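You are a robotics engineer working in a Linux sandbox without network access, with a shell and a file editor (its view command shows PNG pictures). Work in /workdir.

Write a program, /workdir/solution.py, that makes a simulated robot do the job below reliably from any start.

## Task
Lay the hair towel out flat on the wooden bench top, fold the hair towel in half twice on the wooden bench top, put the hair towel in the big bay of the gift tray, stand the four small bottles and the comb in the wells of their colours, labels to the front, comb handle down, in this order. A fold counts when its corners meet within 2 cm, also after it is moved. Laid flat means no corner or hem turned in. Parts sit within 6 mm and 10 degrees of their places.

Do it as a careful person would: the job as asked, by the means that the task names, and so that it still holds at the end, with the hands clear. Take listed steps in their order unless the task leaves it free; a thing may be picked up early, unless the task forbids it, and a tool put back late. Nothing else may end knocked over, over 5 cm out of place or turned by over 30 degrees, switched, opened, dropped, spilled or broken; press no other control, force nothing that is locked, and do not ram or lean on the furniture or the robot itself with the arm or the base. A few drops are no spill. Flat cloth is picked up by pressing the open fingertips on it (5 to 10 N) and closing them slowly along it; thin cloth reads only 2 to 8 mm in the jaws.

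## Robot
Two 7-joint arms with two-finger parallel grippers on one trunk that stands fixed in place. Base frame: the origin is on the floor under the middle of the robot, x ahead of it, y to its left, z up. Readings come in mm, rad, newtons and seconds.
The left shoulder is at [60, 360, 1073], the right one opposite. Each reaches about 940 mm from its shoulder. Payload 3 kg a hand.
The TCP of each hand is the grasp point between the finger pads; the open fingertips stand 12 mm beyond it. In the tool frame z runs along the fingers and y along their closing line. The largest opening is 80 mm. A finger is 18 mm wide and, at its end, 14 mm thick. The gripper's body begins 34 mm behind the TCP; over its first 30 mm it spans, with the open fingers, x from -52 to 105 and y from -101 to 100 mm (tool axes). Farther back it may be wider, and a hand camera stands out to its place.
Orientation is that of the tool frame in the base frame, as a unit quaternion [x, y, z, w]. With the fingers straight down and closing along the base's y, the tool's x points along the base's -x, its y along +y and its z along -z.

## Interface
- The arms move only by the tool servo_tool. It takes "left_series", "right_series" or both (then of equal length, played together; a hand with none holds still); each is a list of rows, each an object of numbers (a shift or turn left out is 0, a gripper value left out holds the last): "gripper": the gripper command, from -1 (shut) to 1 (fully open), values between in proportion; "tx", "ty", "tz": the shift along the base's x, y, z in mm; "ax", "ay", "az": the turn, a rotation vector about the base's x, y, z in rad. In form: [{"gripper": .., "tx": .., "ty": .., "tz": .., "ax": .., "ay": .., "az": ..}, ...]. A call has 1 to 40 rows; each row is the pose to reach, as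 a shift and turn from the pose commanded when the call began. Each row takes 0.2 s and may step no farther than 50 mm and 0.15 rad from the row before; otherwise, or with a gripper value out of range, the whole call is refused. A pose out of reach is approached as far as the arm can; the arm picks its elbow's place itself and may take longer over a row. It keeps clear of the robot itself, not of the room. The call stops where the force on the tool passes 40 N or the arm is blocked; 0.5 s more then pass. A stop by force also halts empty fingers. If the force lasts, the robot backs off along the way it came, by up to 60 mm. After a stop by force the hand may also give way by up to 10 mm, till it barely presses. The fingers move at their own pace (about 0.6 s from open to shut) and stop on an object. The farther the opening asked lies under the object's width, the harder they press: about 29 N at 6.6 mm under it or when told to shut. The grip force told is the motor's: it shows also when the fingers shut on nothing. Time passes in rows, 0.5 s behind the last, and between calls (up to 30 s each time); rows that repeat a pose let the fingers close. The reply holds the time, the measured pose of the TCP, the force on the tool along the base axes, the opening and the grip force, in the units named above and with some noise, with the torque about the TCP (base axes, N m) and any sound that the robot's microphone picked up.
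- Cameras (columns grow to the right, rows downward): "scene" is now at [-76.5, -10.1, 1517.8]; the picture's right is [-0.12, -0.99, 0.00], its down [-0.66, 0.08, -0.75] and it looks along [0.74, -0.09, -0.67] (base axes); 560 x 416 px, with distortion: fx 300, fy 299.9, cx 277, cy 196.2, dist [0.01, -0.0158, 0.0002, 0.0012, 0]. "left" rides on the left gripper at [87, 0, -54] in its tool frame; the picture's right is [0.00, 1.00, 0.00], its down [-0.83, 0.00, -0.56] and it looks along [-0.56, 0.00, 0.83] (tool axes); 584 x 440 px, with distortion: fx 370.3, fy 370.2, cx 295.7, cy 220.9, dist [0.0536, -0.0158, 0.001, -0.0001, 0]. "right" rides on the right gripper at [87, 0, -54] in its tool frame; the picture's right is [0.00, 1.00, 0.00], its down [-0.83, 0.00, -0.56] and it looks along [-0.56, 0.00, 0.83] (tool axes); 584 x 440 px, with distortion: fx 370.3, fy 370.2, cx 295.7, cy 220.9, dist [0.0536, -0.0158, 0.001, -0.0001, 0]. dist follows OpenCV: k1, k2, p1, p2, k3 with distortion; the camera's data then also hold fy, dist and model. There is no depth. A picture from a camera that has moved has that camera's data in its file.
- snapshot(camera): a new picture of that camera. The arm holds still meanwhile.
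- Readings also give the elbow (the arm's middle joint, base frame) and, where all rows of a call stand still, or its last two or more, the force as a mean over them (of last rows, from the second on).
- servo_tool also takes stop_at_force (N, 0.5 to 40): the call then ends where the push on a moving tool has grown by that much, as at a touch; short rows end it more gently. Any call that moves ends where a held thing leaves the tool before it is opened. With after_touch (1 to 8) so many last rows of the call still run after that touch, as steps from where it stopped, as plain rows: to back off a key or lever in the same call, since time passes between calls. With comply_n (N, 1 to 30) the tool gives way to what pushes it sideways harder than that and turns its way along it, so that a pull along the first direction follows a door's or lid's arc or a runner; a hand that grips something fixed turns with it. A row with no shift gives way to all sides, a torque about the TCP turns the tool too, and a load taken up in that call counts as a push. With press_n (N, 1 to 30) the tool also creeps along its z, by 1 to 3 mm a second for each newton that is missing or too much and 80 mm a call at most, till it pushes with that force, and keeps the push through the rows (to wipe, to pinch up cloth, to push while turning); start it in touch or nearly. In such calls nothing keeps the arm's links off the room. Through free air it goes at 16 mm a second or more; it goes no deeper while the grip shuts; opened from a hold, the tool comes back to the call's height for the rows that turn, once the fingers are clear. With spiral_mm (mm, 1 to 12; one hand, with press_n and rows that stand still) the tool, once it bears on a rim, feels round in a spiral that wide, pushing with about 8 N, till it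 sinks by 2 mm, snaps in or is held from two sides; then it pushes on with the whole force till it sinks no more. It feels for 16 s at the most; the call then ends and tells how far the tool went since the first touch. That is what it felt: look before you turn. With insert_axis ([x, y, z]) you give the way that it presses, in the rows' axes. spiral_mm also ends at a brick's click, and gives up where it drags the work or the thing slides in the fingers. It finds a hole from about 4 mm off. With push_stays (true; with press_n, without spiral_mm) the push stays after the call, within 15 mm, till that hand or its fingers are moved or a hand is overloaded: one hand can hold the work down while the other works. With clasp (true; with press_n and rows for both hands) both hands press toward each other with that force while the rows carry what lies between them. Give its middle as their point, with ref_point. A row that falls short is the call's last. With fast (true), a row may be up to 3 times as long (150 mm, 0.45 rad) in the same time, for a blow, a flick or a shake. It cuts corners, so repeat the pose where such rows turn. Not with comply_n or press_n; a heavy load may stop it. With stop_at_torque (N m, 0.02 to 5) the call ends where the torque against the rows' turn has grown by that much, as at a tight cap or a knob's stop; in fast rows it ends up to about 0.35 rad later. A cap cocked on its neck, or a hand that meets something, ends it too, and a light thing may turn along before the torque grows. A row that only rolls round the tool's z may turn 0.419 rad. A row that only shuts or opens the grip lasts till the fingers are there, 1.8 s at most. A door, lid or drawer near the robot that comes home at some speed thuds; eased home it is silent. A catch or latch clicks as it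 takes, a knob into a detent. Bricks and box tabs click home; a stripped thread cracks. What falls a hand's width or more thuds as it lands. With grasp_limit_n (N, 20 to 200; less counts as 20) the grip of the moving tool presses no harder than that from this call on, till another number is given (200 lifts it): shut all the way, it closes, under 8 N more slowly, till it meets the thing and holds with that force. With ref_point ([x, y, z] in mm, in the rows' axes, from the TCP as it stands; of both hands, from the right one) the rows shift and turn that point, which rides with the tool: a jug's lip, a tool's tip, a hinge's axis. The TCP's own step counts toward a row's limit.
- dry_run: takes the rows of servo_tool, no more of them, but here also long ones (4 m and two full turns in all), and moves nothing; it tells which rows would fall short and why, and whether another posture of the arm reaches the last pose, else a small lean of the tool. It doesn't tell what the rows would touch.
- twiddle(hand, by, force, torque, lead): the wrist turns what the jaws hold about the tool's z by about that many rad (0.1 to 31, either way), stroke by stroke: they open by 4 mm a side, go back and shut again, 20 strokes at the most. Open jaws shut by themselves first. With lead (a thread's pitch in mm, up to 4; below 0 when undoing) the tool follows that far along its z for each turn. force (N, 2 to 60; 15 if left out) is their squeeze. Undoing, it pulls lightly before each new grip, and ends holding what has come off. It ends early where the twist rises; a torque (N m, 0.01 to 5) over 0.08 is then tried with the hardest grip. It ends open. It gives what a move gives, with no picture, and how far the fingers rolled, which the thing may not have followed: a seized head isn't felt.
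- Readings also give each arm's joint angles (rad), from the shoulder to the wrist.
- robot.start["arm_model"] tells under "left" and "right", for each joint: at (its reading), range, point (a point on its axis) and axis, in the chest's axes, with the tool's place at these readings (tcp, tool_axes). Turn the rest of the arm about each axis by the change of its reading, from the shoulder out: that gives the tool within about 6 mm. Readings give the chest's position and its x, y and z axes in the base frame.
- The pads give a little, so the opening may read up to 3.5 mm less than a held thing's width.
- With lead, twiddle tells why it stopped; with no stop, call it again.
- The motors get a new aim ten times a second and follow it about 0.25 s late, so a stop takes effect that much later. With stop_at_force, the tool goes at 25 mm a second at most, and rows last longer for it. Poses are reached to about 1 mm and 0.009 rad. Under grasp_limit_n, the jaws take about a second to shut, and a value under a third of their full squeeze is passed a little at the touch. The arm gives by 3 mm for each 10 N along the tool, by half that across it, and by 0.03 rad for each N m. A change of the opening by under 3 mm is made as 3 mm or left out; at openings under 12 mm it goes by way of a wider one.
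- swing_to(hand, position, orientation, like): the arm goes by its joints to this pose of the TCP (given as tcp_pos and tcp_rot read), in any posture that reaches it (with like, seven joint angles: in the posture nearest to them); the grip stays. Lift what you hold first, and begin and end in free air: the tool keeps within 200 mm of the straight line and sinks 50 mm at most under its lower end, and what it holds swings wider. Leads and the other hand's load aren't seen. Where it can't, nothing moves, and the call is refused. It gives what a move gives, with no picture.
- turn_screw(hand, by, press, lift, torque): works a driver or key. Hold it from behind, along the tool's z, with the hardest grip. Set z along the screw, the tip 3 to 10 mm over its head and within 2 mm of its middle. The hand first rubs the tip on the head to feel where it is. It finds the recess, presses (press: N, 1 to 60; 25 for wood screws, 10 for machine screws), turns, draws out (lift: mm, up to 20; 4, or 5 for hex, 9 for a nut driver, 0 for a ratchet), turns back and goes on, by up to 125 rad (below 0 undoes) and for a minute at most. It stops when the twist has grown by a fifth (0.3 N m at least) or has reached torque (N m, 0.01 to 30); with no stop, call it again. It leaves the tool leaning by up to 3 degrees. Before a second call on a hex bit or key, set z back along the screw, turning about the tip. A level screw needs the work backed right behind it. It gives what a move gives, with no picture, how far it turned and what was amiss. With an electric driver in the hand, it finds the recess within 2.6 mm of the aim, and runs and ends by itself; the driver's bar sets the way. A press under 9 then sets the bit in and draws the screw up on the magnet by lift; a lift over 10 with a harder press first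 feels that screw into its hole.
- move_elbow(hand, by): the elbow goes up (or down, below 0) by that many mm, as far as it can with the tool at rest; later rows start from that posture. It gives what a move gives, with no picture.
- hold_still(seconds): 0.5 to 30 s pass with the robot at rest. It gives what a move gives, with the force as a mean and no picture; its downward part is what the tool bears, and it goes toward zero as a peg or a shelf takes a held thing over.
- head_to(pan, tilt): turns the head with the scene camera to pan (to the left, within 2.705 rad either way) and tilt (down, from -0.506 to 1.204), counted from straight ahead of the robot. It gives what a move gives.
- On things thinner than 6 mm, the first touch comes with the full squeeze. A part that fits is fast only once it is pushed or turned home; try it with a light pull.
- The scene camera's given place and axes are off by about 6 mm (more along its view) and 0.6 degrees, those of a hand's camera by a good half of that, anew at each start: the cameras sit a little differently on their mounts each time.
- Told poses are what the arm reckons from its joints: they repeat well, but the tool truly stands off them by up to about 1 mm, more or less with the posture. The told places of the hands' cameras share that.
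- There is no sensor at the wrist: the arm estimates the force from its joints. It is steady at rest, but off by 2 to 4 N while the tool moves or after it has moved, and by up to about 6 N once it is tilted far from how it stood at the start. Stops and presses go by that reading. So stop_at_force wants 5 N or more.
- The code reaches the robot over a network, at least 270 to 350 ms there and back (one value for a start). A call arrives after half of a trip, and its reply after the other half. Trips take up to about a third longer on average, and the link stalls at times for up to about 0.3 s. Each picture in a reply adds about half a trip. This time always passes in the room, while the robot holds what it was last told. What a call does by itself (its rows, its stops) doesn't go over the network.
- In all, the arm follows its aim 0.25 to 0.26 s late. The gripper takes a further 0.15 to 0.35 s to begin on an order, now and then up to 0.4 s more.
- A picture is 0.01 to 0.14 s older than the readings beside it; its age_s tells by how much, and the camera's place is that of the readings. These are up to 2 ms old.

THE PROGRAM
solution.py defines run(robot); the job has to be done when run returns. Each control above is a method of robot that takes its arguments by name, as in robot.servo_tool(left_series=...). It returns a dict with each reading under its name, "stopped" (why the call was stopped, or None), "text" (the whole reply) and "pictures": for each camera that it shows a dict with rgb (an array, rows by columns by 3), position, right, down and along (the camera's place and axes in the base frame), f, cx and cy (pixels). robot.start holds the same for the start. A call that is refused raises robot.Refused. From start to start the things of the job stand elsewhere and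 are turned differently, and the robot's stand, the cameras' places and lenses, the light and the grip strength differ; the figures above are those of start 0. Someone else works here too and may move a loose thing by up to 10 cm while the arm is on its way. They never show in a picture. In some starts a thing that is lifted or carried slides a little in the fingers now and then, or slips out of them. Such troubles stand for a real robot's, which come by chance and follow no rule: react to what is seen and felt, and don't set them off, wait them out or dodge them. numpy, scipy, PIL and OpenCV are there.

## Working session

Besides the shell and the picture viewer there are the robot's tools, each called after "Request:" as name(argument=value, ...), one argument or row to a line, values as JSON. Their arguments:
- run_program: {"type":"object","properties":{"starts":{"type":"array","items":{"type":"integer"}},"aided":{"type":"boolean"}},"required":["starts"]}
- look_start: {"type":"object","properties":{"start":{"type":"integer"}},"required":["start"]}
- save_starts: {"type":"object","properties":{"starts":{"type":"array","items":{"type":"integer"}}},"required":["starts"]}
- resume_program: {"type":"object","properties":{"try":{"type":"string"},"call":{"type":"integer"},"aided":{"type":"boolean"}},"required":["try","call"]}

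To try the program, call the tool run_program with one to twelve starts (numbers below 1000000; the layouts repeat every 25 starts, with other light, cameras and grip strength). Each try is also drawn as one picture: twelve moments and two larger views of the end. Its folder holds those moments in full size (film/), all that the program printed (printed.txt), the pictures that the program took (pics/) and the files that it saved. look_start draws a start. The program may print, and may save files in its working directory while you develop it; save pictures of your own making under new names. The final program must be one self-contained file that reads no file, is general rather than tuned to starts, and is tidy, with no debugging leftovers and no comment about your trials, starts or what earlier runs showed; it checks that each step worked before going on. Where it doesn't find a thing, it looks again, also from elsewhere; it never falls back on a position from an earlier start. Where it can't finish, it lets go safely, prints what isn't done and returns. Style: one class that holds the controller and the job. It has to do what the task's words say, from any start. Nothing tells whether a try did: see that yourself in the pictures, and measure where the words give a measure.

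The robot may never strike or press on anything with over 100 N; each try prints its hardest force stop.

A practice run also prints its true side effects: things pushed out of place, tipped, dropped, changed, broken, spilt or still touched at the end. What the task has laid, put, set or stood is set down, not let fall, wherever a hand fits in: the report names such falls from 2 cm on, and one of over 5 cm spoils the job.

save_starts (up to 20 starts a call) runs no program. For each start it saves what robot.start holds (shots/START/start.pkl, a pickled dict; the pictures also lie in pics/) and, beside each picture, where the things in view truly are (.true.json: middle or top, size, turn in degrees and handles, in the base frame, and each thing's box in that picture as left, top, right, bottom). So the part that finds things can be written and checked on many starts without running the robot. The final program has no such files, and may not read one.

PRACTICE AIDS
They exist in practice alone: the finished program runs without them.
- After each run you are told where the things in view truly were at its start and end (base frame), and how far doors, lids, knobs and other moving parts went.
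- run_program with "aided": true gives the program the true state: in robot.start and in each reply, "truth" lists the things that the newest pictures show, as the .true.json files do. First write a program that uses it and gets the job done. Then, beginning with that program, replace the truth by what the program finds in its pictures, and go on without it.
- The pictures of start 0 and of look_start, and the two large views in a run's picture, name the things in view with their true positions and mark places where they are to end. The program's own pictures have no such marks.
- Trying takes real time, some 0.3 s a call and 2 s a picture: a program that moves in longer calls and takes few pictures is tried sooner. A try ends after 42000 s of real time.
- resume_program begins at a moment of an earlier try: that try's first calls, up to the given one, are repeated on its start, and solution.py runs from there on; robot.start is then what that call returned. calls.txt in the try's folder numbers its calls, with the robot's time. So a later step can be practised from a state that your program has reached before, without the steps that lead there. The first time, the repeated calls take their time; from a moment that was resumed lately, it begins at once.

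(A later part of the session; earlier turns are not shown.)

```bash
cd /workdir; cat src/c_ctrl.py src/d_towel.py
```

```text
class Setback(Exception):
    """A step did not go as planned; the caller looks again and starts it anew."""


class GiftPacker:
    """Drives the two arms and does the job."""

    def __init__(self, robot):
        self.robot = robot
        self.state = dict(robot.start)
        self.mount = {hand: np.zeros(6) for hand in HANDS}
        self.cast = {}
        self.cloth = {}         # hand -> direction of the cloth that it holds, counted from its yaw
        self.tray = None
        self.settled = set()    # the items that stand rightly in their wells
        self.failed = {item: [] for item in ITEMS}      # the grips with which an item did not get there

    # ------------------------------------------------------------ controller

    def call(self, control, **arguments):
        try:
            reply = getattr(self.robot, control)(**arguments)
        except self.robot.Refused as refusal:
            raise Setback(f'{control} was refused: {refusal}')
        self.state.update(reply)
        return reply

    def tcp(self, hand):
        return np.array(self.state[f'{hand}_tcp_pos'], float)

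    def axes(self, hand):
        return Rotation.from_quat(self.state[f'{hand}_tcp_rot']).as_matrix()

    def yaw(self, hand):
        return yaw_and_tilt(hand, self.axes(hand))[0]

    def tilt(self, hand):
        return yaw_and_tilt(hand, self.axes(hand))[1]

    def gap(self, hand):
        return self.state[f'{hand}_width']

    def move(self, ways, step=45., swing=8., rest=0, **options):
        """Takes each hand of `ways` through its aims, together, by `step` mm and `swing` degrees a row.

        An aim without yaw or gap keeps it; one without tilt leans only as far as the reach needs.
        Returns why the motion was cut short, or None.
        """
        ways = {hand: [way] if isinstance(way, Aim) else way for hand, way in ways.items()}
        last = {hand: np.r_[self.tcp(hand), self.yaw(hand), self.tilt(hand)] for hand in ways}
        rows = []
        for aims in zip(*ways.values()):
            goals, count = {}, 1
            for hand, aim in zip(ways, aims):
                yaw = last[hand][3] if aim.yaw is None else aim.yaw
                tilt = least_tilt(hand, aim.at, yaw) if aim.tilt is None else aim.tilt
                if tilt is None:
                    raise Setback(f'the {hand} hand cannot reach {np.round(aim.at)}')
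                goals[hand] = np.r_[aim.at, yaw, tilt]
                change = goals[hand] - last[hand]
                turning = np.hypot(change[3], norm(change[4:])) * (1 + norm(tilt) / 200)
                count = max(count, int(np.ceil(max(norm(change[:3]) / step, turning / swing))))
            for k in range(1, count + 1):
                rows.append({hand: (last[hand] + (goals[hand] - last[hand]) * k / count, aim.gap)
                             for hand, aim in zip(ways, aims)})
            last = goals
        return self.play(rows + rows[-1:] * rest, **options)

    def play(self, rows, **options):
        """Sends rows of absolute poses, in as many calls as they need."""
        base = {hand: (self.tcp(hand), self.axes(hand)) for hand in rows[0]}
        while rows:
            series = {hand: [] for hand in base}
            for row in rows[:40]:
                poses = {hand: (pose[:3], tool_axes(pose[3], pose[4:])) for hand, (pose, _) in row.items()}
                turns = {hand: Rotation.from_matrix(poses[hand][1] @ base[hand][1].T).as_rotvec() for hand in row}
                if max(map(norm, turns.values())) > 2.8:
                    break
                for hand, (_, gap) in row.items():
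                    values = np.r_[poses[hand][0] - base[hand][0], turns[hand]]
                    entry = dict(zip(('tx', 'ty', 'tz', 'ax', 'ay', 'az'), values.tolist()))
                    series[hand].append(entry if gap is None else {**entry, 'gripper': gap / 40. - 1})
                reached, rows = poses, rows[1:]
            base = reached
            stopped = self.call('servo_tool', **{f'{hand}_series': s for hand, s in series.items()}, **options)['stopped']
            if stopped:
                return stopped
        short = [hand for hand in base if norm(self.tcp(hand) - base[hand][0]) > 15]
        return f'the {short[0]} hand fell short of {np.round(base[short[0]][0])}' if short else None

    def go(self, ways, **options):
        """Like move, where nothing should get in the way."""
        stopped = self.move(ways, **options)
        if stopped:
            raise Setback(stopped)

    def shifted(self, hand, shift, gap=None):
        return Aim(self.tcp(hand) + shift, None, None if shift[2] > 20 else self.tilt(hand), gap)

    def picture(self, camera):
        picture = self.call('snapshot', camera=camera)['pictures'][camera]
        picture = {key: np.asarray(value) for key, value in picture.items()}
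        picture['cast'] = self.cast.get(camera, (0., 0.))
        return remounted(picture, self.mount[camera]) if camera in HANDS else picture

    @staticmethod
    def viewpoint(target, distance, yaw, dip=0.):
        """The aim from which the hand camera looks at a target; a dip of 34 looks straight down."""
        tilt = -dip * direction(yaw)
        axes = tool_axes(yaw, tilt)
        return Aim(target - axes @ (CAMERA_ALONG * distance + CAMERA_AT), yaw, tilt, 80.)

    @staticmethod
    def parking(hand):
        return Aim(vec(400., SIDE[hand] * 520., 1120.), 0., UPRIGHT, 80.)

    def park(self, *hands):
        for hand in hands:
            self.untwist(hand)
        hands = [hand for hand in hands if norm(self.tcp(hand) - self.parking(hand).at) > 10]
        if hands:
            self.go({hand: [Aim(vec(*self.tcp(hand)[:2], max(self.tcp(hand)[2], 1000.)), gap=80.), self.parking(hand)]
                     for hand in hands})

    def untwist(self, hand):
        """Undoes a twist of the upper arm, which would bring the shoulder's first joint to its end."""
        if abs(self.state[f'{hand}_joint angles'][2]) > 1.:
            # Here the upper arm stands upright, so it can be turned about itself while the hand stays still.
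            outward = SIDE[hand] * 20.
            self.go({hand: [self.shifted(hand, vec(0, 0, max(0., 1000. - self.tcp(hand)[2]))),
                            Aim(vec(*(SHOULDER[hand][:2] + 558 * direction(outward)), 1120.), outward, UPRIGHT)]})
            self.call('swing_to', hand=hand, position=self.state[f'{hand}_tcp_pos'], orientation=self.state[f'{hand}_tcp_rot'],
                      like=[float(np.radians(outward)), 0., 0., 1.95, 0., 1.2, 0.])

    def calibrate(self, hand):
        """Finds how the hand camera sits and tints, with its fingers and the bare wood in view."""
        for x, y, z in ((600., 130., 960.), (650., 180., 930.), (560., 100., 930.)):
            y = self.lane + (y if hand == 'right' else 560. - y)
            self.go({hand: Aim(vec(x, y, z), 0., UPRIGHT, 80.)}, rest=1)
            picture = self.picture(hand)
            error = mount_error(picture, self.tcp(hand), self.axes(hand), self.gap(hand))
            if error is not None:
                self.mount[hand] = error
                self.cast[hand] = colour_cast(picture, self.lane + 35, self.lane + 560)
                return
        print(f'The {hand} camera could not be checked against its fingers; using it as told.')

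    def look_at(self, target, distance, yaw, dip):
        """A picture of a target by the right hand, which leans, turns and stays back as far as its reach needs."""
        outward = (target - SHOULDER['right'])[:2]
        aims = (self.viewpoint(target - vec(*(back * unit(outward)), 0), distance, yaw + part * (heading(outward) - yaw), less)
                for back in range(0, 500, 40) for part in (0., 0.25, 0.5, 0.75, 1.) for less in np.arange(dip, -21., -5.))
        aim = next((aim for aim in aims if in_reach('right', aim.at, tool_axes(aim.yaw, aim.tilt))), None)
        if aim is None:
            raise Setback(f'the hand camera cannot be brought to see {np.round(target)}')
        self.go({'right': aim}, rest=2)
        return self.picture('right')

    # ------------------------------------------------------------ the tray

    def glance_at_tray(self):
        """Finds the tray roughly, with the head camera."""
        self.park(*HANDS)
        for pan in (-0.25, 0.1, -0.6):
            self.call('head_to', pan=pan, tilt=0.75)
            picture = self.picture('scene')
            tray, score = search_tray({**picture, 'cast': colour_cast(picture, -700., 500.)})
            if score > 0.45:
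                self.tray = tray
                return
        raise Setback('the tray is not to be seen')

    def measure_tray(self):
        """Finds the tray exactly, and with it how the right hand's camera sits."""
        for _ in range(3):
            pictures = [self.look_at(placed(self.tray, vec(25, 0, 20)), 430., 0., 10.)]
            rough, score = search_tray(pictures[0])
            if score > 0.45:
                pictures += [self.look_at(placed(rough, vec(x, 0, 22)), *view)
                             for x, view in ((55, (330., 90., 0.)), (95, (300., -50., 0.)), (120, (230., 0., 10.)))]
                tray, error, support = fit_tray(rough, pictures, vec(1, 1.2, 2, 0.4, 0.4, 0.3), (14., 7., 3.))
                print('  traysupport', _f(support))
                if support > TRAY_SUPPORT:
                    self.tray, self.mount['right'] = tray, self.mount['right'] + error
                    return
            self.glance_at_tray()
        raise Setback('the tray cannot be made out')

    @property
    def lane(self):
        """y where the free part of the bench begins, left of the tray."""
        return max(placed(self.tray, TRAY / 2 * (end, 1, 0))[1] for end in (-1, 1))

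    # ------------------------------------------------------------ seeing and holding the towel

    def survey(self, hand):
        """A picture of the free part of the bench and the towel's outline in it."""
        for x, y, distance in ((690., 290., 500.), (680., 150., 560.), (680., 400., 560.)):
            yaw = 0. if hand == 'left' else 35.
            self.go({hand: [self.shifted(hand, vec(0, 0, max(0., 950. - self.tcp(hand)[2]))),
                            self.viewpoint(vec(x, self.lane + y, BENCH), distance, yaw, 5.)]}, rest=1)
            picture = self.picture(hand)
            ring = towel_outline(picture, (FRONT - 90, self.lane - 260), (970, self.lane + 720))
            if ring is not None:
                return picture, ring
        raise Setback('the towel is not to be seen')

    def close_up(self, hand, corner):
        """The corner as the hand that hovers over it sees it."""
        picture = self.picture(hand)
        ring = towel_outline(picture, corner.tip - 110, corner.tip + 110)
        if ring is not None:
            for seen in towel_corners(picture, ring):
                if norm(seen.tip - corner.tip) < 18 and seen.into @ corner.into > 0.85 and seen.flaw < 12:
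                    return seen
            seen = point_towards(ring, -corner.into, corner.tip)
            if norm(seen.tip - corner.tip) < 44 and seen.into @ corner.into > 0.5:
                return seen
        raise Setback('the corner is not where it was')

    @staticmethod
    def corner_pinch(hand, corner):
        """Fingers on either side of a corner's middle line, both tips level; None if out of reach."""
        at = vec(*(corner.tip + INSET * corner.into), BENCH + 24)
        yaw = wrap(heading(corner.into), MID_YAW[hand])
        if abs(yaw - MID_YAW[hand]) > 125:
            yaw = wrap(yaw, MID_YAW[hand], 180.)
        tilt = least_tilt(hand, at, yaw, corner.into, 14)
        return None if tilt is None or at[0] < FRONT + 12 else Pinch(Aim(at, yaw, tilt, 52.), corner.into, UPRIGHT)

    @staticmethod
    def hem_pinch(hand, corner):
        """Next to a near corner, one finger stands on the cloth and the other pushes the hem up to it."""
        angle = wrap(heading(corner.into) + SIDE[hand] * 45)
        across, yaw = direction(angle), angle - SIDE[hand] * 90
        at = vec(*(corner.tip + 14 * across + HEM_INSET * direction(yaw)), BENCH + 20)
        usable = abs(angle) < 45 and at[0] > FRONT + 24 and in_reach(hand, at, tool_axes(yaw, 3 * across))
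        return Pinch(Aim(at, yaw, 3 * across, 44.), across, across) if usable else None

    def take(self, corners, plan):
        """Looks closely at each hand's corner and pinches the cloth as `plan` has it; returns the corners."""
        pinches = {hand: plan(hand, corner) for hand, corner in corners.items()}
        if None in pinches.values():
            raise Setback('the corner is out of reach')
        self.go({hand: Aim(vec(*pinch.aim.at[:2], BENCH + 110), pinch.aim.yaw, None, 80.)
                 for hand, pinch in pinches.items()}, rest=1)
        corners = {hand: self.close_up(hand, corner) for hand, corner in corners.items()}
        for hand, corner in corners.items():
            pinch = plan(hand, corner) or pinches[hand]
            pinches[hand] = pinch._replace(aim=pinch.aim._replace(yaw=wrap(pinch.aim.yaw, self.yaw(hand), 180.)))
        self.pinch(pinches)
        return corners

    def pinch(self, pinches):
        """Presses the open fingertips on the cloth, shuts them slowly along it and lifts it a little."""
        self.go({hand: [aim._replace(at=aim.at + (0, 0, 40)), aim] for hand, (aim, _, _) in pinches.items()})
        series = {}
        for hand, (aim, cloth, drift) in pinches.items():
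            gaps = [aim.gap] * 5 + list(np.linspace(aim.gap, 14., int((aim.gap - 14) / 7) + 1)[1:]) + [0.] * 4
            series[f'{hand}_series'] = [{'gripper': gap / 40. - 1, 'tx': drift[0] * (aim.gap - gap) / 2,
                                         'ty': drift[1] * (aim.gap - gap) / 2} for gap in gaps]
            self.cloth[hand] = wrap(heading(cloth) - aim.yaw)
        if self.call('servo_tool', **series, press_n=7., grasp_limit_n=60.)['stopped']:
            self.call('servo_tool', **{key: [{'gripper': -1.}] * 4 for key in series}, press_n=7.)
        self.go({hand: self.shifted(hand, vec(*(12 * pinch.cloth), 45)) for hand, pinch in pinches.items()}, step=25.)
        self.check_hold(*pinches)

    def check_hold(self, *hands):
        for hand in hands:
            if not 1.2 < self.gap(hand) < 30:
                raise Setback(f'the {hand} hand has no hold on the cloth')

    def trailing(self, hand, angle):
        """The yaw at which the held cloth leaves the fingers in a given direction."""
        yaw = wrap(angle - self.cloth[hand], MID_YAW[hand])
        return float(np.clip(yaw, MID_YAW[hand] - 135, MID_YAW[hand] + 135))

    def let_go(self, *hands):
        """Opens the fingers and lifts them off, away from the cloth, so that its edge unrolls outward."""
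        away = {hand: -direction(self.yaw(hand) + self.cloth.pop(hand)) for hand in hands}
        self.go({hand: [self.shifted(hand, vec(0, 0, 0), 44.)] * 5
                 + [Aim(self.tcp(hand) + vec(*(reach * away[hand]), rise)) for reach, rise in ((15, 5), (28, 25), (28, 90))]
                 for hand in hands})

    def put_down(self):
        """Lays whatever cloth is still held on the free part of the bench, and clears the view."""
        self.cloth = {hand: angle for hand, angle in self.cloth.items() if self.gap(hand) > 1.2}
        if self.cloth:
            half = min(norm(self.tcp('left') - self.tcp('right')) / 2, 150.)
            if len(self.cloth) == 1:
                self.park(*set(HANDS) - set(self.cloth))
                half = 20.
            self.move({hand: [Aim(vec(x, self.lane + 270 + SIDE[hand] * half, z), -SIDE[hand] * 60.)
                              for x, z in ((570., 1150.), (760., 830.))] for hand in self.cloth}, step=30.)
            self.let_go(*self.cloth)
        self.park('right')

    # ------------------------------------------------------------ laying the towel out

    def fetch(self, ring):
        """Lifts the towel off the tray, by a point well inside its outline and clear of the tray's walls."""
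        grid = np.mgrid[FRONT + 20:860:8, ring[:, 1].min():ring[:, 1].max():8].reshape(2, -1).T
        walls = placed(self.tray, tray_edges()[:, 0])[:, :2]
        at = max(grid, key=lambda at: min(cv2.pointPolygonTest(ring[::5].astype(np.float32), tuple(at), True),
                                          np.linalg.norm(walls - at, axis=1).min() - 25))
        self.park('left')
        self.go({'right': Aim(vec(*at, CLEAR + 50), 0., None, 52.)})
        self.go({'right': Aim(vec(*at, BENCH + 90))})
        self.move({'right': Aim(vec(*at, BENCH + 20))}, step=5., stop_at_force=5.)
        self.pinch({'right': Pinch(Aim(self.tcp('right'), 0., self.tilt('right'), 52.), UPRIGHT, UPRIGHT)})
        self.go({'right': Aim(vec(640., at[1], 1250.))}, step=30.)

    def drag_out(self, hand):
        """Hangs the towel from one hand and draws it out along the bench, its lowest point last."""
        def place(x, along, z):
            return vec(x, self.lane + 310 + SIDE[hand] * along, z)

        yaw = self.trailing(hand, -SIDE[hand] * 90.)
        here = self.tcp(hand)
        self.go({hand: [Aim(vec(*(here + place(640, -100, 0))[:2] / 2, 1120.)), Aim(place(610, -240, 1300), yaw)]},
                step=35., rest=3)
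        self.go({hand: [Aim(place(*p)) for p in ((615, -210, 1268), (630, -100, 1215), (655, 50, 1090),
                                                 (680, 190, 940), (690, 270, 850))]}, step=30.)
        self.check_hold(hand)

    def drape(self, middle, span, end, slant=None):
        """Spreads the towel between the hands, hangs it before the bench and draws it up over the edge.

        With a slant, the cloth leaves the hands that far turned and `span` is only the most it may give.
        """
        def pair(x, half, z):
            return {hand: Aim(vec(x, middle + SIDE[hand] * half, z),
                              self.trailing(hand, -SIDE[hand] * slant) if slant else -SIDE[hand] * 90.) for hand in HANDS}

        half = span / 2
        if slant:
            half = min(span, norm((self.tcp('left') - self.tcp('right'))[:2]) + 20) / 2 - 25
            self.go(pair(600., half, 1110.), step=35.)
            self.move(pair(600., span / 2 + 15, 1110.), step=10., stop_at_force=5.)
            half = (self.tcp('left')[1] - self.tcp('right')[1]) / 2 - 6
        else:
            self.go(pair(600., half - 5, 1110.), step=35.)
        self.check_hold(*HANDS)
        self.go(pair(470., half, 1090.), step=30., rest=3)
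        way = [pair(x, half, z) for x, z in ((470., 960.), (560., 920.), (end - 90, 850.), (end, 822. if slant else 806.))]
        self.go({hand: [aims[hand] for aims in way] for hand in HANDS}, step=30.)
        self.check_hold(*HANDS)

    def flat_corners(self, picture, ring):
        """The near and the far corners, by hand, if the towel lies flat and squarely where it can be folded."""
        corners = [corner for corner in towel_corners(picture, ring) if corner.flaw < 8][:4]
        if len(corners) < 4 or area(ring) < 0.95 * LONG * SHORT:
            return None
        corners.sort(key=lambda corner: corner.tip[0])
        near, far = (dict(zip(HANDS, sorted(corners[k:k + 2], key=lambda corner: -corner.tip[1]))) for k in (0, 2))
        misfit = [norm(far[hand].tip - near[hand].tip) - SHORT for hand in HANDS]
        misfit += [norm(ends['left'].tip - ends['right'].tip) - LONG for ends in (near, far)]
        misfit += [0.7 * (norm(far['left'].tip - near['right'].tip) - norm(far['right'].tip - near['left'].tip))]
        placed = (all(self.hem_pinch(hand, near[hand]) and far[hand].tip[0] < 880 for hand in HANDS)
                  and abs(far['right'].tip[1] - self.towel_right()) < 35)
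        return (near, far) if placed and max(map(abs, misfit)) < 15 else None

    def near_hem(self, ring, corners):
        """The two ends of a long hem that lies bare and flat on the robot's side, or None."""
        for ends in combinations([corner for corner in corners if corner.flaw < 5], 2):
            right, left = sorted(ends, key=lambda corner: corner.tip[1])
            if bare_hem(ring, right, left) and self.hem_pinch('left', left) and self.hem_pinch('right', right):
                return {'left': left, 'right': right}
        return None

    def top_hem(self, picture, corners, held=None):
        """The two ends of a long hem that lies on top of the rest and that the hands can pinch, or None."""
        hems = []
        for first, other in permutations(corners + ([held] if held else []), 2):
            hem = other.tip - first.tip
            right, left = (first, other) if hem[1] > 0 else (other, first)
            if (first.flaw < 8 and 0.45 < first.into @ unit(hem) < 0.9 and other.into @ hem < 0
                    and -45 < norm(hem) - LONG < 30 and abs(hem[1]) > 260
                    and self.corner_pinch('left', left) and (right is held or self.corner_pinch('right', right))
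                    and hem_clarity(picture, first.tip, other.tip) > 0.05):
                hems.append((right is not held, first.flaw + min(other.flaw, 20), len(hems), left, right))
        return dict(zip(HANDS, min(hems)[3:])) if hems else None

    def towel_right(self):
        """y of the flat towel's right edge: clear of the tray, and in reach of the left hand."""
        return max(self.lane + 35., -60.)

    def lay_roughly(self, ends):
        self.take(ends, self.corner_pinch)
        self.drape(self.towel_right() + LONG / 2, LONG - 1.4 * INSET, FRONT + SHORT - 15, 135.)
        self.let_go(*HANDS)

    def lay_neatly(self, ends):
        self.take(ends, self.hem_pinch)
        self.drape(self.towel_right() + LONG / 2, LONG - 2 * HEM_INSET, FRONT + SHORT - 3)
        self.cloth = {hand: -SIDE[hand] * 90. for hand in HANDS}
        self.let_go(*HANDS)

    def open_by_diagonal(self, corner):
        """From one corner, finds the opposite one and lays the towel doubled between the two."""
        self.take({'left': corner}, self.corner_pinch)
        self.drag_out('left')
        picture, ring = self.survey('right')
        held = self.tcp('left')[:2]
        ring_right = ring[ring[:, 1] < held[1]]
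        free = ring_right[np.argmax(np.linalg.norm(ring_right - held, axis=1))] if len(ring_right) else held
        if norm(free - held) < 410:
            self.let_go('left')
            return
        self.take({'right': point_towards(ring, unit(free - held))}, self.corner_pinch)
        self.drape(self.lane + 290., np.hypot(LONG, SHORT) - 2 * INSET, 790., 90.)
        self.let_go('left')
        picture, ring = self.survey('left')
        into = direction(self.yaw('right') + self.cloth['right'])
        held = Corner(self.tcp('right')[:2] - INSET * into, into, 0., np.inf)
        corners = [corner for corner in towel_corners(picture, ring) if norm(corner.tip - held.tip) > 150]
        ends = self.top_hem(picture, corners, held)
        if ends and ends['right'] is held:
            self.lay_roughly({'left': ends['left']})
        else:
            self.let_go('right')

    def lay_flat(self):
        """Works on the towel until it lies flat; returns its near and its far corners."""
        failed = []
        for _ in range(30):
            ends = None
            try:
                self.put_down()
                picture, ring = self.survey('left')
                if flat := self.flat_corners(picture, ring):
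                    return flat
                corners = towel_corners(picture, ring) + [point_towards(ring, direction(a)) for a in (135., 90., 180., -90.)]
                corners = [corner for corner in corners if sum(norm(corner.tip - tip) < 25 for tip in failed) < 2
                           and (corner.tip + INSET * corner.into)[1] > self.lane + 42]
                if ring[:, 1].mean() < self.lane + 40:
                    self.fetch(ring)
                elif ends := self.near_hem(ring, corners):
                    self.lay_neatly(ends)
                elif ends := self.top_hem(picture, corners):
                    self.lay_roughly(ends)
                else:
                    corners = [corner for corner in corners if self.corner_pinch('left', corner)]
                    if not corners:
                        failed.clear()
                        raise Setback('no corner of the towel is in reach')
                    ends = {'left': min(corners, key=lambda corner: min(corner.flaw, 30) + corner.tip[0] / 40)}
                    self.open_by_diagonal(ends['left'])
                    failed.clear()
            except Setback as setback:
                print(f'Laying the towel out: {setback}.')
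                failed += [corner.tip for corner in (ends or {}).values()]
        raise Setback('the towel could not be laid flat')
```

```bash
cd /workdir; cat src/e_fold.py src/f_bay.py src/h_job.py
```

```text
    # ------------------------------------------------------------ folding

    def turn_over(self, ends, onward, height, release):
        """Carries the held edge over in an arch until the rear fingertip pins it at each hand's aim.

        That finger stays put while the other opens, so the edge unrolls from a known place.
        """
        ways, opening = {}, {}
        for hand, end in ends.items():
            tilt = least_tilt(hand, end.at + vec(*(20 * onward), 10), end.yaw)
            if tilt is None:
                raise Setback('the fold is out of reach')
            tilt = tilt + max(0., 5. - tilt @ onward) * onward
            axes = tool_axes(end.yaw, tilt)
            spread = axes[:, 1] * np.sign(axes[:2, 1] @ onward)
            start, goal = self.tcp(hand), end.at - 12 * axes[:, 2] + 2 * spread + (0, 0, 8 * spread[2] + 5 * abs(axes[2, 0]))
            ways[hand] = [Aim(start + (goal - start) * (1 - np.cos(np.pi * part)) / 2 + (0, 0, height * np.sin(np.pi * part)),
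                              self.yaw(hand) + (end.yaw - self.yaw(hand)) * part,
                              self.tilt(hand) + (tilt - self.tilt(hand)) * min(1., 1.3 * part))
                          for part in np.linspace(0, 1, 9)[1:]]
            opening[hand] = [Aim(goal + spread * out + (0, 0, rise), end.yaw, tilt, gap) for gap, out, rise in release]
            opening[hand].append(Aim(goal + spread * 20 + (0, 0, 70)))
        self.go(ways, step=30., rest=1)
        self.check_hold(*ends)
        self.cloth.clear()
        self.go(opening)

    def fold_once(self, near, far):
        """Lays the near hem on the far one; returns the outer far corner at each end of the strip."""
        self.go({hand: Aim(vec(*(corner.tip + 30 * corner.into), BENCH + 130), -SIDE[hand] * 90., None, 80.)
                 for hand, corner in far.items()}, rest=1)
        far = {hand: self.close_up(hand, corner) for hand, corner in far.items()}
        if max(corner.flaw for corner in far.values()) > 8:
            raise Setback('a far corner does not lie flat')
        self.take(near, self.hem_pinch)
        along = unit(far['left'].tip - far['right'].tip)
        across = right_of(along)
        middle = (far['left'].tip + far['right'].tip) / 2
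        self.turn_over({hand: Aim(vec(*(middle - 42 * across + (SIDE[hand] * (LONG / 2 - HEM_INSET) - STAGGER) * along),
                                      BENCH + 8), heading(across) - SIDE[hand] * 90) for hand in HANDS}, across, 70., HEM_RELEASE)

        self.go({hand: Aim(vec(*(far[hand].tip - 70 * across - SIDE[hand] * 20 * along), BENCH + 150), -SIDE[hand] * 90., None, 80.)
                 for hand in HANDS}, rest=1)
        tips = {}
        for hand in HANDS:
            outward = SIDE[hand] * along
            ring = towel_outline(self.picture(hand), far[hand].tip - (220, 120), far[hand].tip + (80, 120), BENCH + 8)
            if ring is None:
                raise Setback('the folded towel is not where it was')
            end = box_round(ring[ring @ outward > (ring @ outward).max() - 70], along)
            tips[hand] = end.middle + end.length / 2 * outward + end.width / 2 * across
        return tips

    def fold_twice(self, tips):
        """Lays the left end of the strip on its right end; returns where the packet should now be."""
        along = unit(tips['left'] - tips['right'])
        across = right_of(along)
        grip = Aim(vec(*(tips['left'] - 17 * along - 63 * across), BENCH + 25), heading(across), -5 * along, 46.)
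        self.go({'left': grip._replace(at=grip.at + (0, 0, 80)), 'right': self.parking('right')})
        self.pinch({'left': Pinch(grip, -along, -along)})
        end = tips['right'] + (42 + STAGGER) * along - 63 * across
        self.turn_over({'left': Aim(vec(*end, BENCH + 16), heading(across))}, -along, 115., END_RELEASE)
        return Box(tips['right'] + LONG / 4 * along - SHORT / 4 * across, along, LONG / 2, SHORT / 2)

    # ------------------------------------------------------------ laying the towel in the tray

    def find_packet(self, guess, floor=BENCH):
        """The twice folded towel, seen from its open end: the rectangle round it, and how far apart its corners lie."""
        self.park('left')
        picture = self.look_at(vec(*(guess.middle - 30 * guess.along), floor + 18), 340., heading(guess.along), 5.)
        ring = towel_outline(picture, guess.middle - 240, guess.middle + 240, floor + 14)
        if ring is None:
            raise Setback('the folded towel is not where it was')
        angle = wrap(cv2.minAreaRect(ring.astype(np.float32))[2], heading(guess.along), 90.)
        packet = box_round(ring, direction(angle))
        if abs(packet.length - 212) > 22 or abs(packet.width - 158) > 22:
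            raise Setback('the towel is not folded evenly')
        return packet, max(fold_error(picture, ring, packet, floor + 20), packet.length - LONG / 2 + 2)

    def slide(self, hand, packet, middle, angle, height):
        """Rests the open fingertips on the folded towel and slides it to a place and a heading."""
        swing = angle - heading(packet.along)
        places = packet.middle + np.arange(0, 60, 3)[:, None] * unit(SHOULDER[hand][:2] - packet.middle)
        start = next((at for at in at_height(places, height) if in_reach(hand, at, FINGERS_DOWN)), None)
        if start is None:
            raise Setback('the folded towel is out of reach')
        end = vec(*middle, height) + turn((0, 0, 1), swing) @ (start - vec(*packet.middle, height))
        self.park(*set(HANDS) - {hand})
        self.go({hand: [Aim(start + (0, 0, 70), -swing / 2, None, 70.), Aim(start + (0, 0, 14), tilt=UPRIGHT)]})
        self.go({hand: [Aim(start, tilt=UPRIGHT)] * 2 + [Aim((start + end) / 2, swing / 2, UPRIGHT), Aim(end, tilt=UPRIGHT)]},
                step=12., swing=5., rest=1)
        self.go({hand: [self.shifted(hand, vec(0, 0, 15)), self.shifted(hand, vec(0, 0, 90))]})
        return packet._replace(middle=middle, along=direction(angle))

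    def bring_to_edge(self, packet):
        """Turns the folded towel's open end to the robot and draws it out over the bench's edge."""
        for attempt in range(4):
            middle = vec(FRONT - OVERHANG + packet.length / 2, np.clip(packet.middle[1], self.lane + 170, self.lane + 300))
            packet, _ = self.find_packet(self.slide('left', packet, middle, 0., BENCH + 27.5 - attempt))
            if abs(packet.middle[0] - packet.length / 2 - FRONT + OVERHANG) < 9 and abs(heading(packet.along)) < 7:
                return packet
        raise Setback('the folded towel does not follow the fingers')

    def lay_in_bay(self, packet):
        """Grips all four layers of the overhanging end, and lays the towel in the bay, its spine first."""
        y = packet.middle[1] - 22
        tilt = vec(48., 0.)
        grip = Aim(vec(FRONT - 5, y, BENCH + 12) - 12 * tool_axes(90., tilt)[:, 2], 90., tilt, 80.)
        self.go({'right': [Aim(vec(FRONT - 55, y, 920.), 90., UPRIGHT, 80.)]
                 + [grip._replace(at=grip.at + shift) for shift in ((-50, 0, 40), (-45, 0, 0), (0, 0, 0))]}, step=30., rest=1)
        self.call('servo_tool', right_series=[{'gripper': -1.}] * 2, grasp_limit_n=60.)
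        self.cloth['right'] = -90.
        self.check_hold('right')

        # The towel trails from the hand all the way: pushed, its layers would buckle and shift.
        yaw = heading(self.tray.axes[:, 0])
        end = BAY[0] + FRONT - packet.middle[0] - 2
        way = [Aim(placed(self.tray, vec(end + x, -15, z)), 90 + yaw, 20 * direction(yaw))
               for x, z in ((212, 245), (165, 190), (95, 140), (37, 90), (0, 42), (-10, 48), (-24, 120))]
        self.go({'right': [grip._replace(at=grip.at + (5, 0, 50), gap=None), Aim(vec(570., y, 950.), 90., vec(20., 0.)),
                           Aim(vec(650., y, 1030.), 90., UPRIGHT), way[0]._replace(tilt=None)]}, step=35., rest=2)
        self.check_hold('right')
        self.go({'right': way[1:5]}, step=25., rest=1)
        self.cloth.clear()
        self.go({'right': [way[4]._replace(gap=24.)] * 4 + [way[5]._replace(gap=36.)] * 3 + [way[6]._replace(tilt=UPRIGHT)]}, step=20.)
        return packet._replace(middle=placed(self.tray, BAY)[:2], along=direction(yaw))

    def settle_in_bay(self, packet):
        """Brings the folded towel to the middle of the bay; tells how far apart its corners lie."""
        middle, angle = placed(self.tray, BAY)[:2], heading(self.tray.axes[:, 0])
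        for attempt in range(3):
            packet, error = self.find_packet(packet, BENCH + BAY[2])
            if attempt == 2 or (norm(packet.middle - middle) < 6 and abs(heading(packet.along) - angle) < 5):
                return error
            packet = self.slide('right', packet, middle, angle, BENCH + BAY[2] + 27.5 - attempt)

    def pack_towel(self):
        """Lays the towel out, folds it twice and puts it in the bay, from the start again where a fold is off."""
        for limit in (15., 15., 16., 17., 18., 18., 20., np.inf, np.inf):
            try:
                packet, error = self.find_packet(self.fold_twice(self.fold_once(*self.lay_flat())))
                if error > limit:
                    raise Setback('the corners do not meet')
                packet = self.bring_to_edge(packet)
                self.measure_tray()
                packet = self.lay_in_bay(packet)
                self.measure_tray()
                error = self.settle_in_bay(packet)
                if error > max(limit, 18.5):
                    raise Setback('the corners have moved apart')
                if error > 20:
                    print('Not done: the corners of the towel may be more than 2 cm apart.')
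                return
            except Setback as setback:
                print(f'Folding the towel: {setback}.')
        raise Setback('the towel is not folded and in the bay')

    # ------------------------------------------------------------ the whole job

    def withdraw(self):
        """Lifts the right hand off the things, after lowering whatever it still holds until that rests."""
        if self.still_holds():
            self.move({'right': self.shifted('right', vec(0, 0, BENCH + 15 - self.tcp('right')[2]))}, step=5., stop_at_force=6.)
            self.release()
        self.move({'right': way_down(self.here(), CLEAR + 50)[-2::-1]}, step=30.)

    def prepare(self):
        """Finds the tray, and how the hands' cameras sit."""
        self.glance_at_tray()
        self.calibrate('right')
        self.measure_tray()
        self.park('right')
        self.calibrate('left')

    def run(self):
        """Does the job, and tells what is left undone."""
        packed = False
        try:
            self.prepare()
            self.pack_towel()
            packed = True
            self.stand_items()
        except Setback as setback:
            print(f'Giving up: {setback}.')
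        try:
            self.put_down() if self.cloth else self.withdraw()
            self.park(*HANDS)
        except Setback as setback:
            print(f'Clearing the hands: {setback}.')
        undone = ['the towel is not folded and in the bay'] * (not packed)
        undone += [f'the {item.name} is not in its well' for item in ITEMS if item not in self.settled]
        print(f"Not done: {', '.join(undone)}." if undone else 'Done.')
```

```bash
cd /workdir; cat src/g_items.py; cat dev/hook.py dev/full.py; cat dev/sub.py
```

```text
    # ------------------------------------------------------------ finding the bottles and the comb

    def in_well(self, pose):
        offset = (pose.at - self.tray.at) @ self.tray.axes
        return upright(pose) and abs(offset[0] - WELL_X) < 12 and abs(offset[1]) < 100 and offset[2] < 18

    def as_shown(self, item, pose):
        return sunk(item) if self.in_well(pose) or (item is COMB and upright(pose)) else item

    def leanings(self, item, at):
        """The ways in which an item can stand, or lean on the rim, in a well."""
        axes = seats(item, self.tray)[0].axes
        leans = product((0, -7, 7, -13, 13), (0, -7, 7)) if item is COMB else [(0, 0)]
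        return [nudged(Pose(at, axes @ turn((0, 0, 1), spin)), vec(-y / 5, x / 5, 0, x, y, 0))
                for x, y in leans for spin in ((0, 180) if item.squareness > 2 else (0,))]

    def overlook(self, y):
        """Two pictures of the part of the bench that lies y to the left of the tray, and its bounds."""
        middle = vec(650., self.tray.at[1] + y, BENCH + 30)
        pictures = [self.look_at(middle, 480., 0., 15.), self.look_at(middle, 430., 70., 0.)]
        return pictures, (FRONT - 10, middle[1] - 230), (900, middle[1] + 165)

    def find_items(self, items, known):
        """The poses of the items that can be found; known ones are kept unless the pictures speak against them."""
        pictures, low, high = self.overlook(-270.)
        poses = {}
        for item in items:
            if item in known:
                pose, merit = best_fit(self.as_shown(item, known[item]), [known[item]], pictures, (1, 1, 0, 0, 0, 0))
                if not low[1] < known[item].at[1] < high[1] or (merit > FOUND and norm(pose.at - known[item].at) < 4):
                    poses[item] = known[item]
                    continue
                print('  not kept', item.name, _f(pose.at - known[item].at), _f(merit))
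            pose, merit = search_item(item, pictures, low, high)
            print('  search', item.name, _f(pose.at), _f(pose.axes[:, 2]), _f(heading(pose.axes[:, 0])), _f(merit))
            if merit < FOUND or not upright(pose):
                pose = (merit > FOUND / 2 and self.inspect(item, pose)) or self.hunt(item)
            if pose:
                poses[item] = pose
        return poses

    def hunt(self, item):
        """Looks all over the bench and the tray for an item that is not where it was thought to be."""
        for y in (-270., 60., 390., -560.):
            pictures, low, high = self.overlook(y)
            fits = [search_item(item, pictures, low, high, (10, 28, 46)),
                    best_fit(sunk(item), self.leanings(item, seats(item, self.tray)[0].at), pictures, (2, 2, 0, 2, 2, 0))]
            for pose, merit in sorted(fits, key=lambda fit: -fit[1]):
                print('  hunt', item.name, _f(pose.at), _f(pose.axes[:, 2]), _f(merit))
                if merit > FOUND / 2 and (pose := self.inspect(item, pose)):
                    return pose
        return None

    def close_views(self, pose, yaws):
        target = placed(pose, vec(0, 0, 50))
        target[2] = max(target[2], BENCH + 60)
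        return [self.look_at(target, 260., yaw, -5.) for yaw in sorted(yaws, key=lambda yaw: abs(yaw - self.yaw('right')))]

    def inspect(self, item, pose):
        """An item's pose from close views, a round bottle's x out of its print; None if it is not there."""
        in_well, shown, flat = self.in_well(pose), self.as_shown(item, pose), item.squareness > 2
        pictures = self.close_views(pose, (-10., 75.) if shown is item else (-30., 45.))
        lean = 3. * (shown is not item or not upright(pose))
        guesses = self.leanings(item, pose.at) if in_well else lookalikes(item, pose)
        pose, merit = best_fit(shown, guesses, pictures, (4, 4, 4 * (item is not COMB or shown is item), lean, lean, 8 * flat))
        floor = min(BENCH + vec(*([BAY[2]] if in_well else [0, BOARD])), key=lambda z: abs(z - pose.at[2]))
        if upright(pose) and abs(floor - pose.at[2]) < 4.5:
            pose, merit = best_fit(shown, [Pose(vec(*pose.at[:2], floor), pose.axes)], pictures, (4, 4, 0, lean, lean, 5 * flat))
        if upright(pose) and item.label:
            # Glossy flanks mirror the bench and look too thin, so the turn is taken from the rims alone.
            pose = fit_item(shown, pose, pictures, (1, 1, 1, 0, 0, 6), flanks=False)[0]
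        sure = angle = 0.
        if merit > FOUND and not flat:
            angle, sure = print_angle(item, pose, pictures)
            if (abs(angle) > 5 if in_well else sure < 8):
                print('  more views', _f(angle), _f(sure))
                angle, sure = print_angle(item, pose, pictures + self.close_views(pose, (-60., 10.) if in_well else (-60., 130.)))
            if sure > 6 or not in_well:
                pose = nudged(pose, vec(0, 0, 0, 0, 0, angle))
        print('  inspect', item.name, _f(pose.at), _f(pose.axes[:, 2] * 57.3), _f(heading(pose.axes[:, 0])), _f(merit), _f(sure), _f(angle), self.tr(item))
        if in_well:
            tray, _, support = fit_tray(self.tray, pictures, reaches=(8., 4.))
            if support < TRAY_SUPPORT or norm(seats(item, tray)[0].at - seats(item, self.tray)[0].at) > 2.5:
                self.measure_tray()
        return pose if merit > FOUND else None

    def seated(self, item, pose):
        return any(norm(placed(pose, vec(0, 0, 55)) - placed(seat, vec(0, 0, 55))) < 5.5
                   and np.degrees(Rotation.from_matrix(seat.axes.T @ pose.axes).magnitude()) < 8
                   for seat in seats(item, self.tray))

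    # ------------------------------------------------------------ moving them

    @staticmethod
    def holding(pose, grip, rise=0., gap=None):
        """The right hand's aim for a grip on an item in a pose."""
        return Aim(placed(pose, grip.at) + (0, 0, rise), *yaw_and_tilt('right', pose.axes @ grip.axes), gap)

    def held_pose(self, grip):
        axes = self.axes('right') @ grip.axes.T
        return Pose(self.tcp('right') - axes @ grip.at, axes)

    def grip_on(self, pose):
        return Pose((self.tcp('right') - pose.at) @ pose.axes, pose.axes.T @ self.axes('right'))

    def here(self):
        return Aim(self.tcp('right'), self.yaw('right'), self.tilt('right'))

    def rise(self):
        """Lifts the right hand over all the things, as straight up as its reach allows."""
        self.go({'right': way_down(self.here(), CLEAR + 50)[-2::-1]}, step=30.)

    def pick_up(self, transfer, pose):
        """Grips an item as planned; returns the grip that the hand truly has on it."""
        item, grip, gap = transfer.item, transfer.grip, transfer.width + 14
        aim, body = self.holding(pose, grip), hull(item, pose)
        tips = lowest(aim.at[None], tool_axes(aim.yaw, aim.tilt)[None], FINGER, gap / 2)[0]
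        self.go({'right': way_down(self.holding(pose, grip, body[:, 2].max() + 10 - tips, gap), CLEAR + 50)}, rest=1)
        picture = self.picture('right')
        seen, merit = best_fit(self.as_shown(item, pose), [pose], [picture], 1.5 * (np.abs(np.r_[pose.axes[2], 1, 1, 1]) < 0.7))
        print('  hover', item.name, _f(seen.at - pose.at), _f(merit), _f(in_view(picture, project(picture, body)).mean()), self.tr(item))
        gone = merit < FOUND / (1 + 2 * len(self.failed[item])) and in_view(picture, project(picture, body)).mean() > 0.4
        if gone or (merit > FOUND and norm(seen.at - pose.at) > 4.5):
            raise Setback(f'the {item.name} is not where it was')
        stopped = self.move({'right': aim}, step=20., rest=2, stop_at_force=10.)
        if norm(self.tcp('right') - aim.at) > 7:
            raise Setback(stopped or f'the hand does not get to the {item.name}')
        reached = self.grip_on(pose)
        self.call('servo_tool', right_series=[{'gripper': -1.}] * 2, grasp_limit_n=40. if item is COMB else 25.)
        print('  shut', _f(self.gap('right')), _f(transfer.width), _f(self.state['right_grip_force']), _f(reached.at - grip.at))
        if not -min(4.5, transfer.width / 4) < self.gap('right') - transfer.width < 3:
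            self.release(transfer.width)
            raise Setback(f'the fingers missed the {item.name}')
        # The pads bring the item to the middle between them, and square to them.
        closing = grip.axes[:, 1]
        twist = Rotation.from_matrix(reached.axes @ grip.axes.T).as_rotvec() @ closing
        return Pose(reached.at + closing * (closing @ (grip.at - reached.at)), turn(closing, np.degrees(twist)) @ grip.axes)

    def release(self, width=0.):
        self.call('servo_tool', right_series=[{'gripper': (max(width, self.gap('right')) + 13) / 40. - 1}] * 3)

    def still_holds(self):
        """Whether the right hand grips something, once its fingers have come to rest."""
        self.call('hold_still', seconds=1.)
        return self.state['right_grip_force'] > 5 and self.gap('right') > 2

    def check_grip(self, item, grip, picture):
        """The grip as a picture of the held item shows it, for the item may have slid down between the pads."""
        pose = self.held_pose(grip)
        seen, merit = best_fit(item, [pose], [picture], (1, 1, 0, 0.3, 0.3, 0))
        slid, rival = best_fit(item, [pose._replace(at=pose.at - (0, 0, drop)) for drop in range(5, 40, 5)],
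                               [picture], (0.7, 0.7, 1.5, 0.5, 0.5, 0))
        print('  held', item.name, _f(seen.at - pose.at), _f((seen.axes[:, 2] - pose.axes[:, 2]) * 57.3), _f(merit), 'slid', _f(slid.at - pose.at),
              _f((slid.axes[:, 2] - pose.axes[:, 2]) * 57.3), _f(rival), _f(pose.at), _f(self.gap('right')), self.tr(item))
        if rival > max(1.3 * merit, FOUND):
            return self.grip_on(slid)
        return self.grip_on(seen) if merit > FOUND else grip

    def lower(self, aim):
        """Lowers the hand gently to an aim, or until what it holds rests on something."""
        stopped = self.move({'right': aim}, step=2.5, stop_at_force=6.)
        if self.gap('right') < 2:
            raise Setback(stopped or 'the fingers are empty')

    def insert(self, item, grip, seat):
        """Brings the held item over its well, as the hand's camera sees the two, and stands it in there."""
        for attempt in range(3):
            self.move({'right': self.holding(seat, grip, 36.)}, step=5., rest=2, stop_at_force=8.)
            picture = self.picture('right')
            believed = self.holding(seat, grip).at
            grip = self.check_grip(item, grip, picture)
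            tray, _, support = fit_tray(self.tray, [picture], reaches=(8., 4.))
            if support > TRAY_SUPPORT / 2:
                seat = min(seats(item, tray), key=lambda other: norm(other.axes - seat.axes))
            print('  tray', _f(seat.at), _f(support))
            # One picture is about as good as what was known before, so a small difference is split.
            aim = self.holding(seat, grip)
            if attempt == 0 and norm(aim.at - believed) < 4:
                aim = aim._replace(at=(aim.at + believed) / 2)
            self.lower([aim._replace(at=aim.at + (0, 0, rise)) for rise in (32, 31, 30, -1)])
            print('  down', _f(self.held_pose(grip).at - seat.at), _f(self.state['right_ft_force']))
            if self.held_pose(grip).at[2] < seat.at[2] + 12:
                return
        raise Setback(f'the {item.name} does not go in')

    def obstacles(self, item, loose):
        """Points on top of the tray and all over the other items."""
        lid = at_height(np.mgrid[-1:1:20j, -1:1:14j].reshape(2, -1).T * TRAY[:2] / 2, TRAY[2])
        return np.vstack([placed(self.tray, lid)] + [hull(other, loose.get(other) or seats(other, self.tray)[0])
                                                     for other in {*loose, *self.settled} - {item}])

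    def way_to(self, item, grip, goal, obstacles):
        """The aims that take the held item to over a pose."""
        load = hull(item, Pose(-grip.at @ grip.axes, grip.axes.T))
        start, end = self.here(), self.holding(goal, grip, 48.)
        way = low_way(start, end, load, self.gap('right'), obstacles, BENCH + BOARD + HOLDER * (item is COMB))
        way = way_down(start, way[0].at[2])[-3::-2] + way[1:-1] + way_down(end, way[-1].at[2])[::2]
        print('  way', ' '.join('%d,%d,%d' % tuple(aim.at - (0, 0, grip.at[2])) for aim in way[1::2]))
        return way

    def set_down(self, way, grip, pose):
        self.go({'right': way}, step=35.)
        self.lower(self.holding(pose, grip, -1.))
        self.release()

    def transfer(self, transfer, pose, obstacles):
        """Takes an item from where it is to the goal; if that fails, it is put back."""
        item, goal = transfer.item, transfer.goal
        grip = self.pick_up(transfer, pose)
        try:
            way = self.way_to(item, grip, goal, obstacles)
            first = 1 + next((k for k, aim in enumerate(way[:-3]) if norm((aim.at - way[0].at)[:2]) > 70), 1)
            self.go({'right': way[:first]}, step=35., rest=1)
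            seen = self.check_grip(item, grip, self.picture('right'))
            if norm(seen.at - grip.at) > 9 and len(self.failed[item]) < 4:
                grip = seen
                raise Setback(f'the {item.name} has slid in the fingers')
            if self.in_well(goal):
                self.go({'right': way[first:]}, step=35.)
                self.insert(item, grip, goal)
                self.release()
            else:
                self.set_down(way[first:], grip, goal)
        except Setback:
            if self.still_holds():
                self.set_down(self.way_to(item, grip, pose, obstacles), grip, pose)
            raise

    def next_transfer(self, loose):
        """The best move, for an item that has just been looked at closely; grips that failed count against it."""
        inspected = set()
        while choice := plan_transfers(loose, self.settled, self.tray):
            item = choice[0].item
            if item in inspected:
                return min(choice, key=lambda transfer: transfer.cost + 8 * sum(
                    norm(transfer.grip.axes - grip.axes) < 0.5 for grip in self.failed[item]) ** 2)
            inspected.add(item)
            self.note(loose, item, self.inspect(item, loose[item]) or self.hunt(item))
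        return None

    def note(self, loose, item, pose):
        """Takes note of where an item has been seen, if it has."""
        del loose[item]
        if pose and self.seated(item, pose):
            self.settled.add(item)
        elif pose:
            loose[item] = pose

    def stand_items(self):
        """Stands every item in its well."""
        loose, idle = {}, 0
        for _ in range(24):
            if len(self.settled) == len(ITEMS) or idle == 3:
                return
            transfer = None
            try:
                self.untwist('right')
                if any(self.failed.values()):
                    self.measure_tray()
                loose = self.find_items([item for item in ITEMS if item not in self.settled], loose)
                transfer = self.next_transfer(loose)
                if transfer is None:
                    idle += 1
                    continue
                item = transfer.item
                print('PLAN', item.name, _f(transfer.cost), _f(transfer.width), _f(transfer.grip.at), _f(self.holding(loose[item], transfer.grip)), _f(self.holding(transfer.goal, transfer.grip)))
                self.transfer(transfer, loose[item], self.obstacles(item, loose))
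                self.failed[item].clear()
                self.rise()
                self.note(loose, item, self.inspect(item, transfer.goal))
            except Setback as setback:
                print(f'Standing the things in their wells: {setback}.')
                if transfer:
                    self.failed[transfer.item].append(transfer.grip)
                self.withdraw()

import time as _time, sys as _sys, copy as _copy, pickle as _pk
_LOG=open('log.txt','w')
def print(*a):
    _LOG.write(' '.join(str(x) for x in a)+'\n'); _LOG.flush()
np.set_printoptions(precision=1,suppress=True)
def _f(x):
    if isinstance(x,Corner): return '<%d,%d %d a%d f%.1f>'%(*x.tip,heading(x.into),x.angle,x.flaw)
    if isinstance(x,dict): return '{'+' '.join('%s:%s'%(str(k)[:5],_f(v)) for k,v in x.items() if k not in('rgb',))+'}' if 'rgb' not in x else 'pic'
    if isinstance(x,np.ndarray): return str(np.round(x,1).tolist()) if x.size<7 else 'arr'
    if isinstance(x,(list,tuple)): return '['+' '.join(_f(v) for v in x)+']'
    if isinstance(x,(float,np.floating)): return '%.2f'%x
    return str(x)
class Dev(GiftPacker):
    n=0; seen={}; hist=[]; twisted={}
    def call(s,control,**a):
        r=GiftPacker.call(s,control,**a); s.n+=1
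        for t in r.get('truth',[]): s.seen[t['name']]=t
        if r.get('stopped'): print('   #%d stopped'%s.n,r['stopped'][:110])
        for l in r['text'].split('\n'):
            if 'out of reach' in l or 'sound' in l.lower() or 'thud' in l: print('   #%d'%s.n,l[:170])
        s.hist.append((r.get('t'),r.get('left_tcp_pos'),_copy.deepcopy({k:(tuple(v) if isinstance(v,Pose) else v) for k,v in s.__dict__.items() if k not in('robot','state','hist','last','settled','failed','todo','rng','armed')})))
        for h in HANDS:
            q=s.state[h+'_joint angles']; tw=abs(q[2])>1
            if tw!=s.twisted.get(h,False): s.twisted[h]=tw; print('   #%d twist'%s.n,h,control,q,s.state[h+'_tcp_pos'],s.state[h+'_elbow'])
        if control=='swing_to': print('   #%d swing'%s.n,r['text'][:200].replace('\n',' '))
        if s.n%5==0: s.dump()
        return r
    def picture(s,camera):
        s.last=GiftPacker.picture(s,camera); return s.last
    def keep(s,name,**k):
        p={a:b for a,b in s.last.items() if a not in PALETTE}; p['rgb']=cv2.imencode('.png',p['rgb'])[1]
        _pk.dump(dict(pic=p,truth=s.seen,**k),open('%s_%03d.pk'%(name,s.n),'wb'))
    def dump(s):
        try: _pk.dump(s.hist,open('states.pkl','wb'))
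        except Exception as e: print('nodump',e)
    def restore(s):
        import glob
        st=s.robot.start
        if st['t']<0.01: return False
        for f in sorted(glob.glob('/workdir/runs/*/states.pkl'))[::-1]:
            try: H=_pk.load(open(f,'rb'))
            except Exception: continue
            for t,p,d in H:
                if t is not None and abs(t-st['t'])<0.06 and p is not None and norm(np.subtract(p,st['left_tcp_pos']))<0.6:
                    s.__dict__.update(d); print('restored',f,s.n)
                    s.tray=Pose(*d['tray']) if d.get('tray') else standing((705,d['lane']-105,780),0) if d.get('lane') else None
                    s.mount={h:m if len(m)==6 else np.insert(m,3,(0,0)) for h,m in s.mount.items()}
                    return True
        return False
    def tr(s,item):
        t=s.seen.get({'shampoo':'mini shampoo','conditioner':'mini conditioner','serum':'hair serum'}.get(item.name,item.name))
        return '' if not t else '| T %s z%s y%s t%s'%(t['centre'][:2],t['foot_top_z'][0],t['yaw'],t['tilt'])
    def tw(s):
        t=s.seen.get('hair towel')
        if not t: return ''
        c=np.array(t['own_corners']); m=max(norm(p[:2]-q[:2]) for p in c for q in c)
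        return '%s %.2f'%(c.astype(int).tolist(),t['lies_open'])+(' MAX %.1f'%m if m<80 else '')
def _wrap(name):
    f=getattr(GiftPacker,name)
    def g(s,*a,**k):
        r=None
        try:
            r=f(s,*a,**k); return r
        except Setback as e:
            r='!! '+str(e)[:60]; raise
        finally:
            print('#%d t%.0f %s %s -> %s | w %.1f %.1f |'%(s.n,s.state['t'],name,_f(a) if name not in ('pinch','turn_over','flat_corners','near_hem','fold_once','fold_twice','transfer') else '',_f(r),s.gap('left'),s.gap('right')),s.tw() if name in TW else '')
    setattr(Dev,name,g)
TW='fetch survey pinch drag_out drape turn_over let_go fold_once fold_twice slide lay_in_bay find_packet'.split()
for _n in TW+'close_up top_hem near_hem flat_corners measure_tray transfer'.split():
    if hasattr(GiftPacker,_n): _wrap(_n)
def _which(robot):
    import pickle,glob
    for f in glob.glob('/workdir/shots/*/start.pkl'):
        d=pickle.load(open(f,'rb'))
        if d['left_tcp_pos']==list(robot.start['left_tcp_pos']): return int(f.split('/')[-2])

_fp=Dev.find_packet
def _fp2(s,g,floor=BENCH):
    try: return _fp(s,g,floor)
    finally: s.keep('packet',guess=tuple(g),floor=floor)
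Dev.find_packet=_fp2
def run(robot):
    j=Dev(robot)
    for t in robot.start.get('truth',[]): j.seen[t['name']]=t
    try: j.run()
    finally: j.dump()
def sub(path, *pairs):
    path='/workdir/src/'+path
    s=open(path).read()
    for a,b in pairs:
        assert s.count(a)==1,(path,a,s.count(a))
        s=s.replace(a,b)
    open(path,'w').write(s)
```

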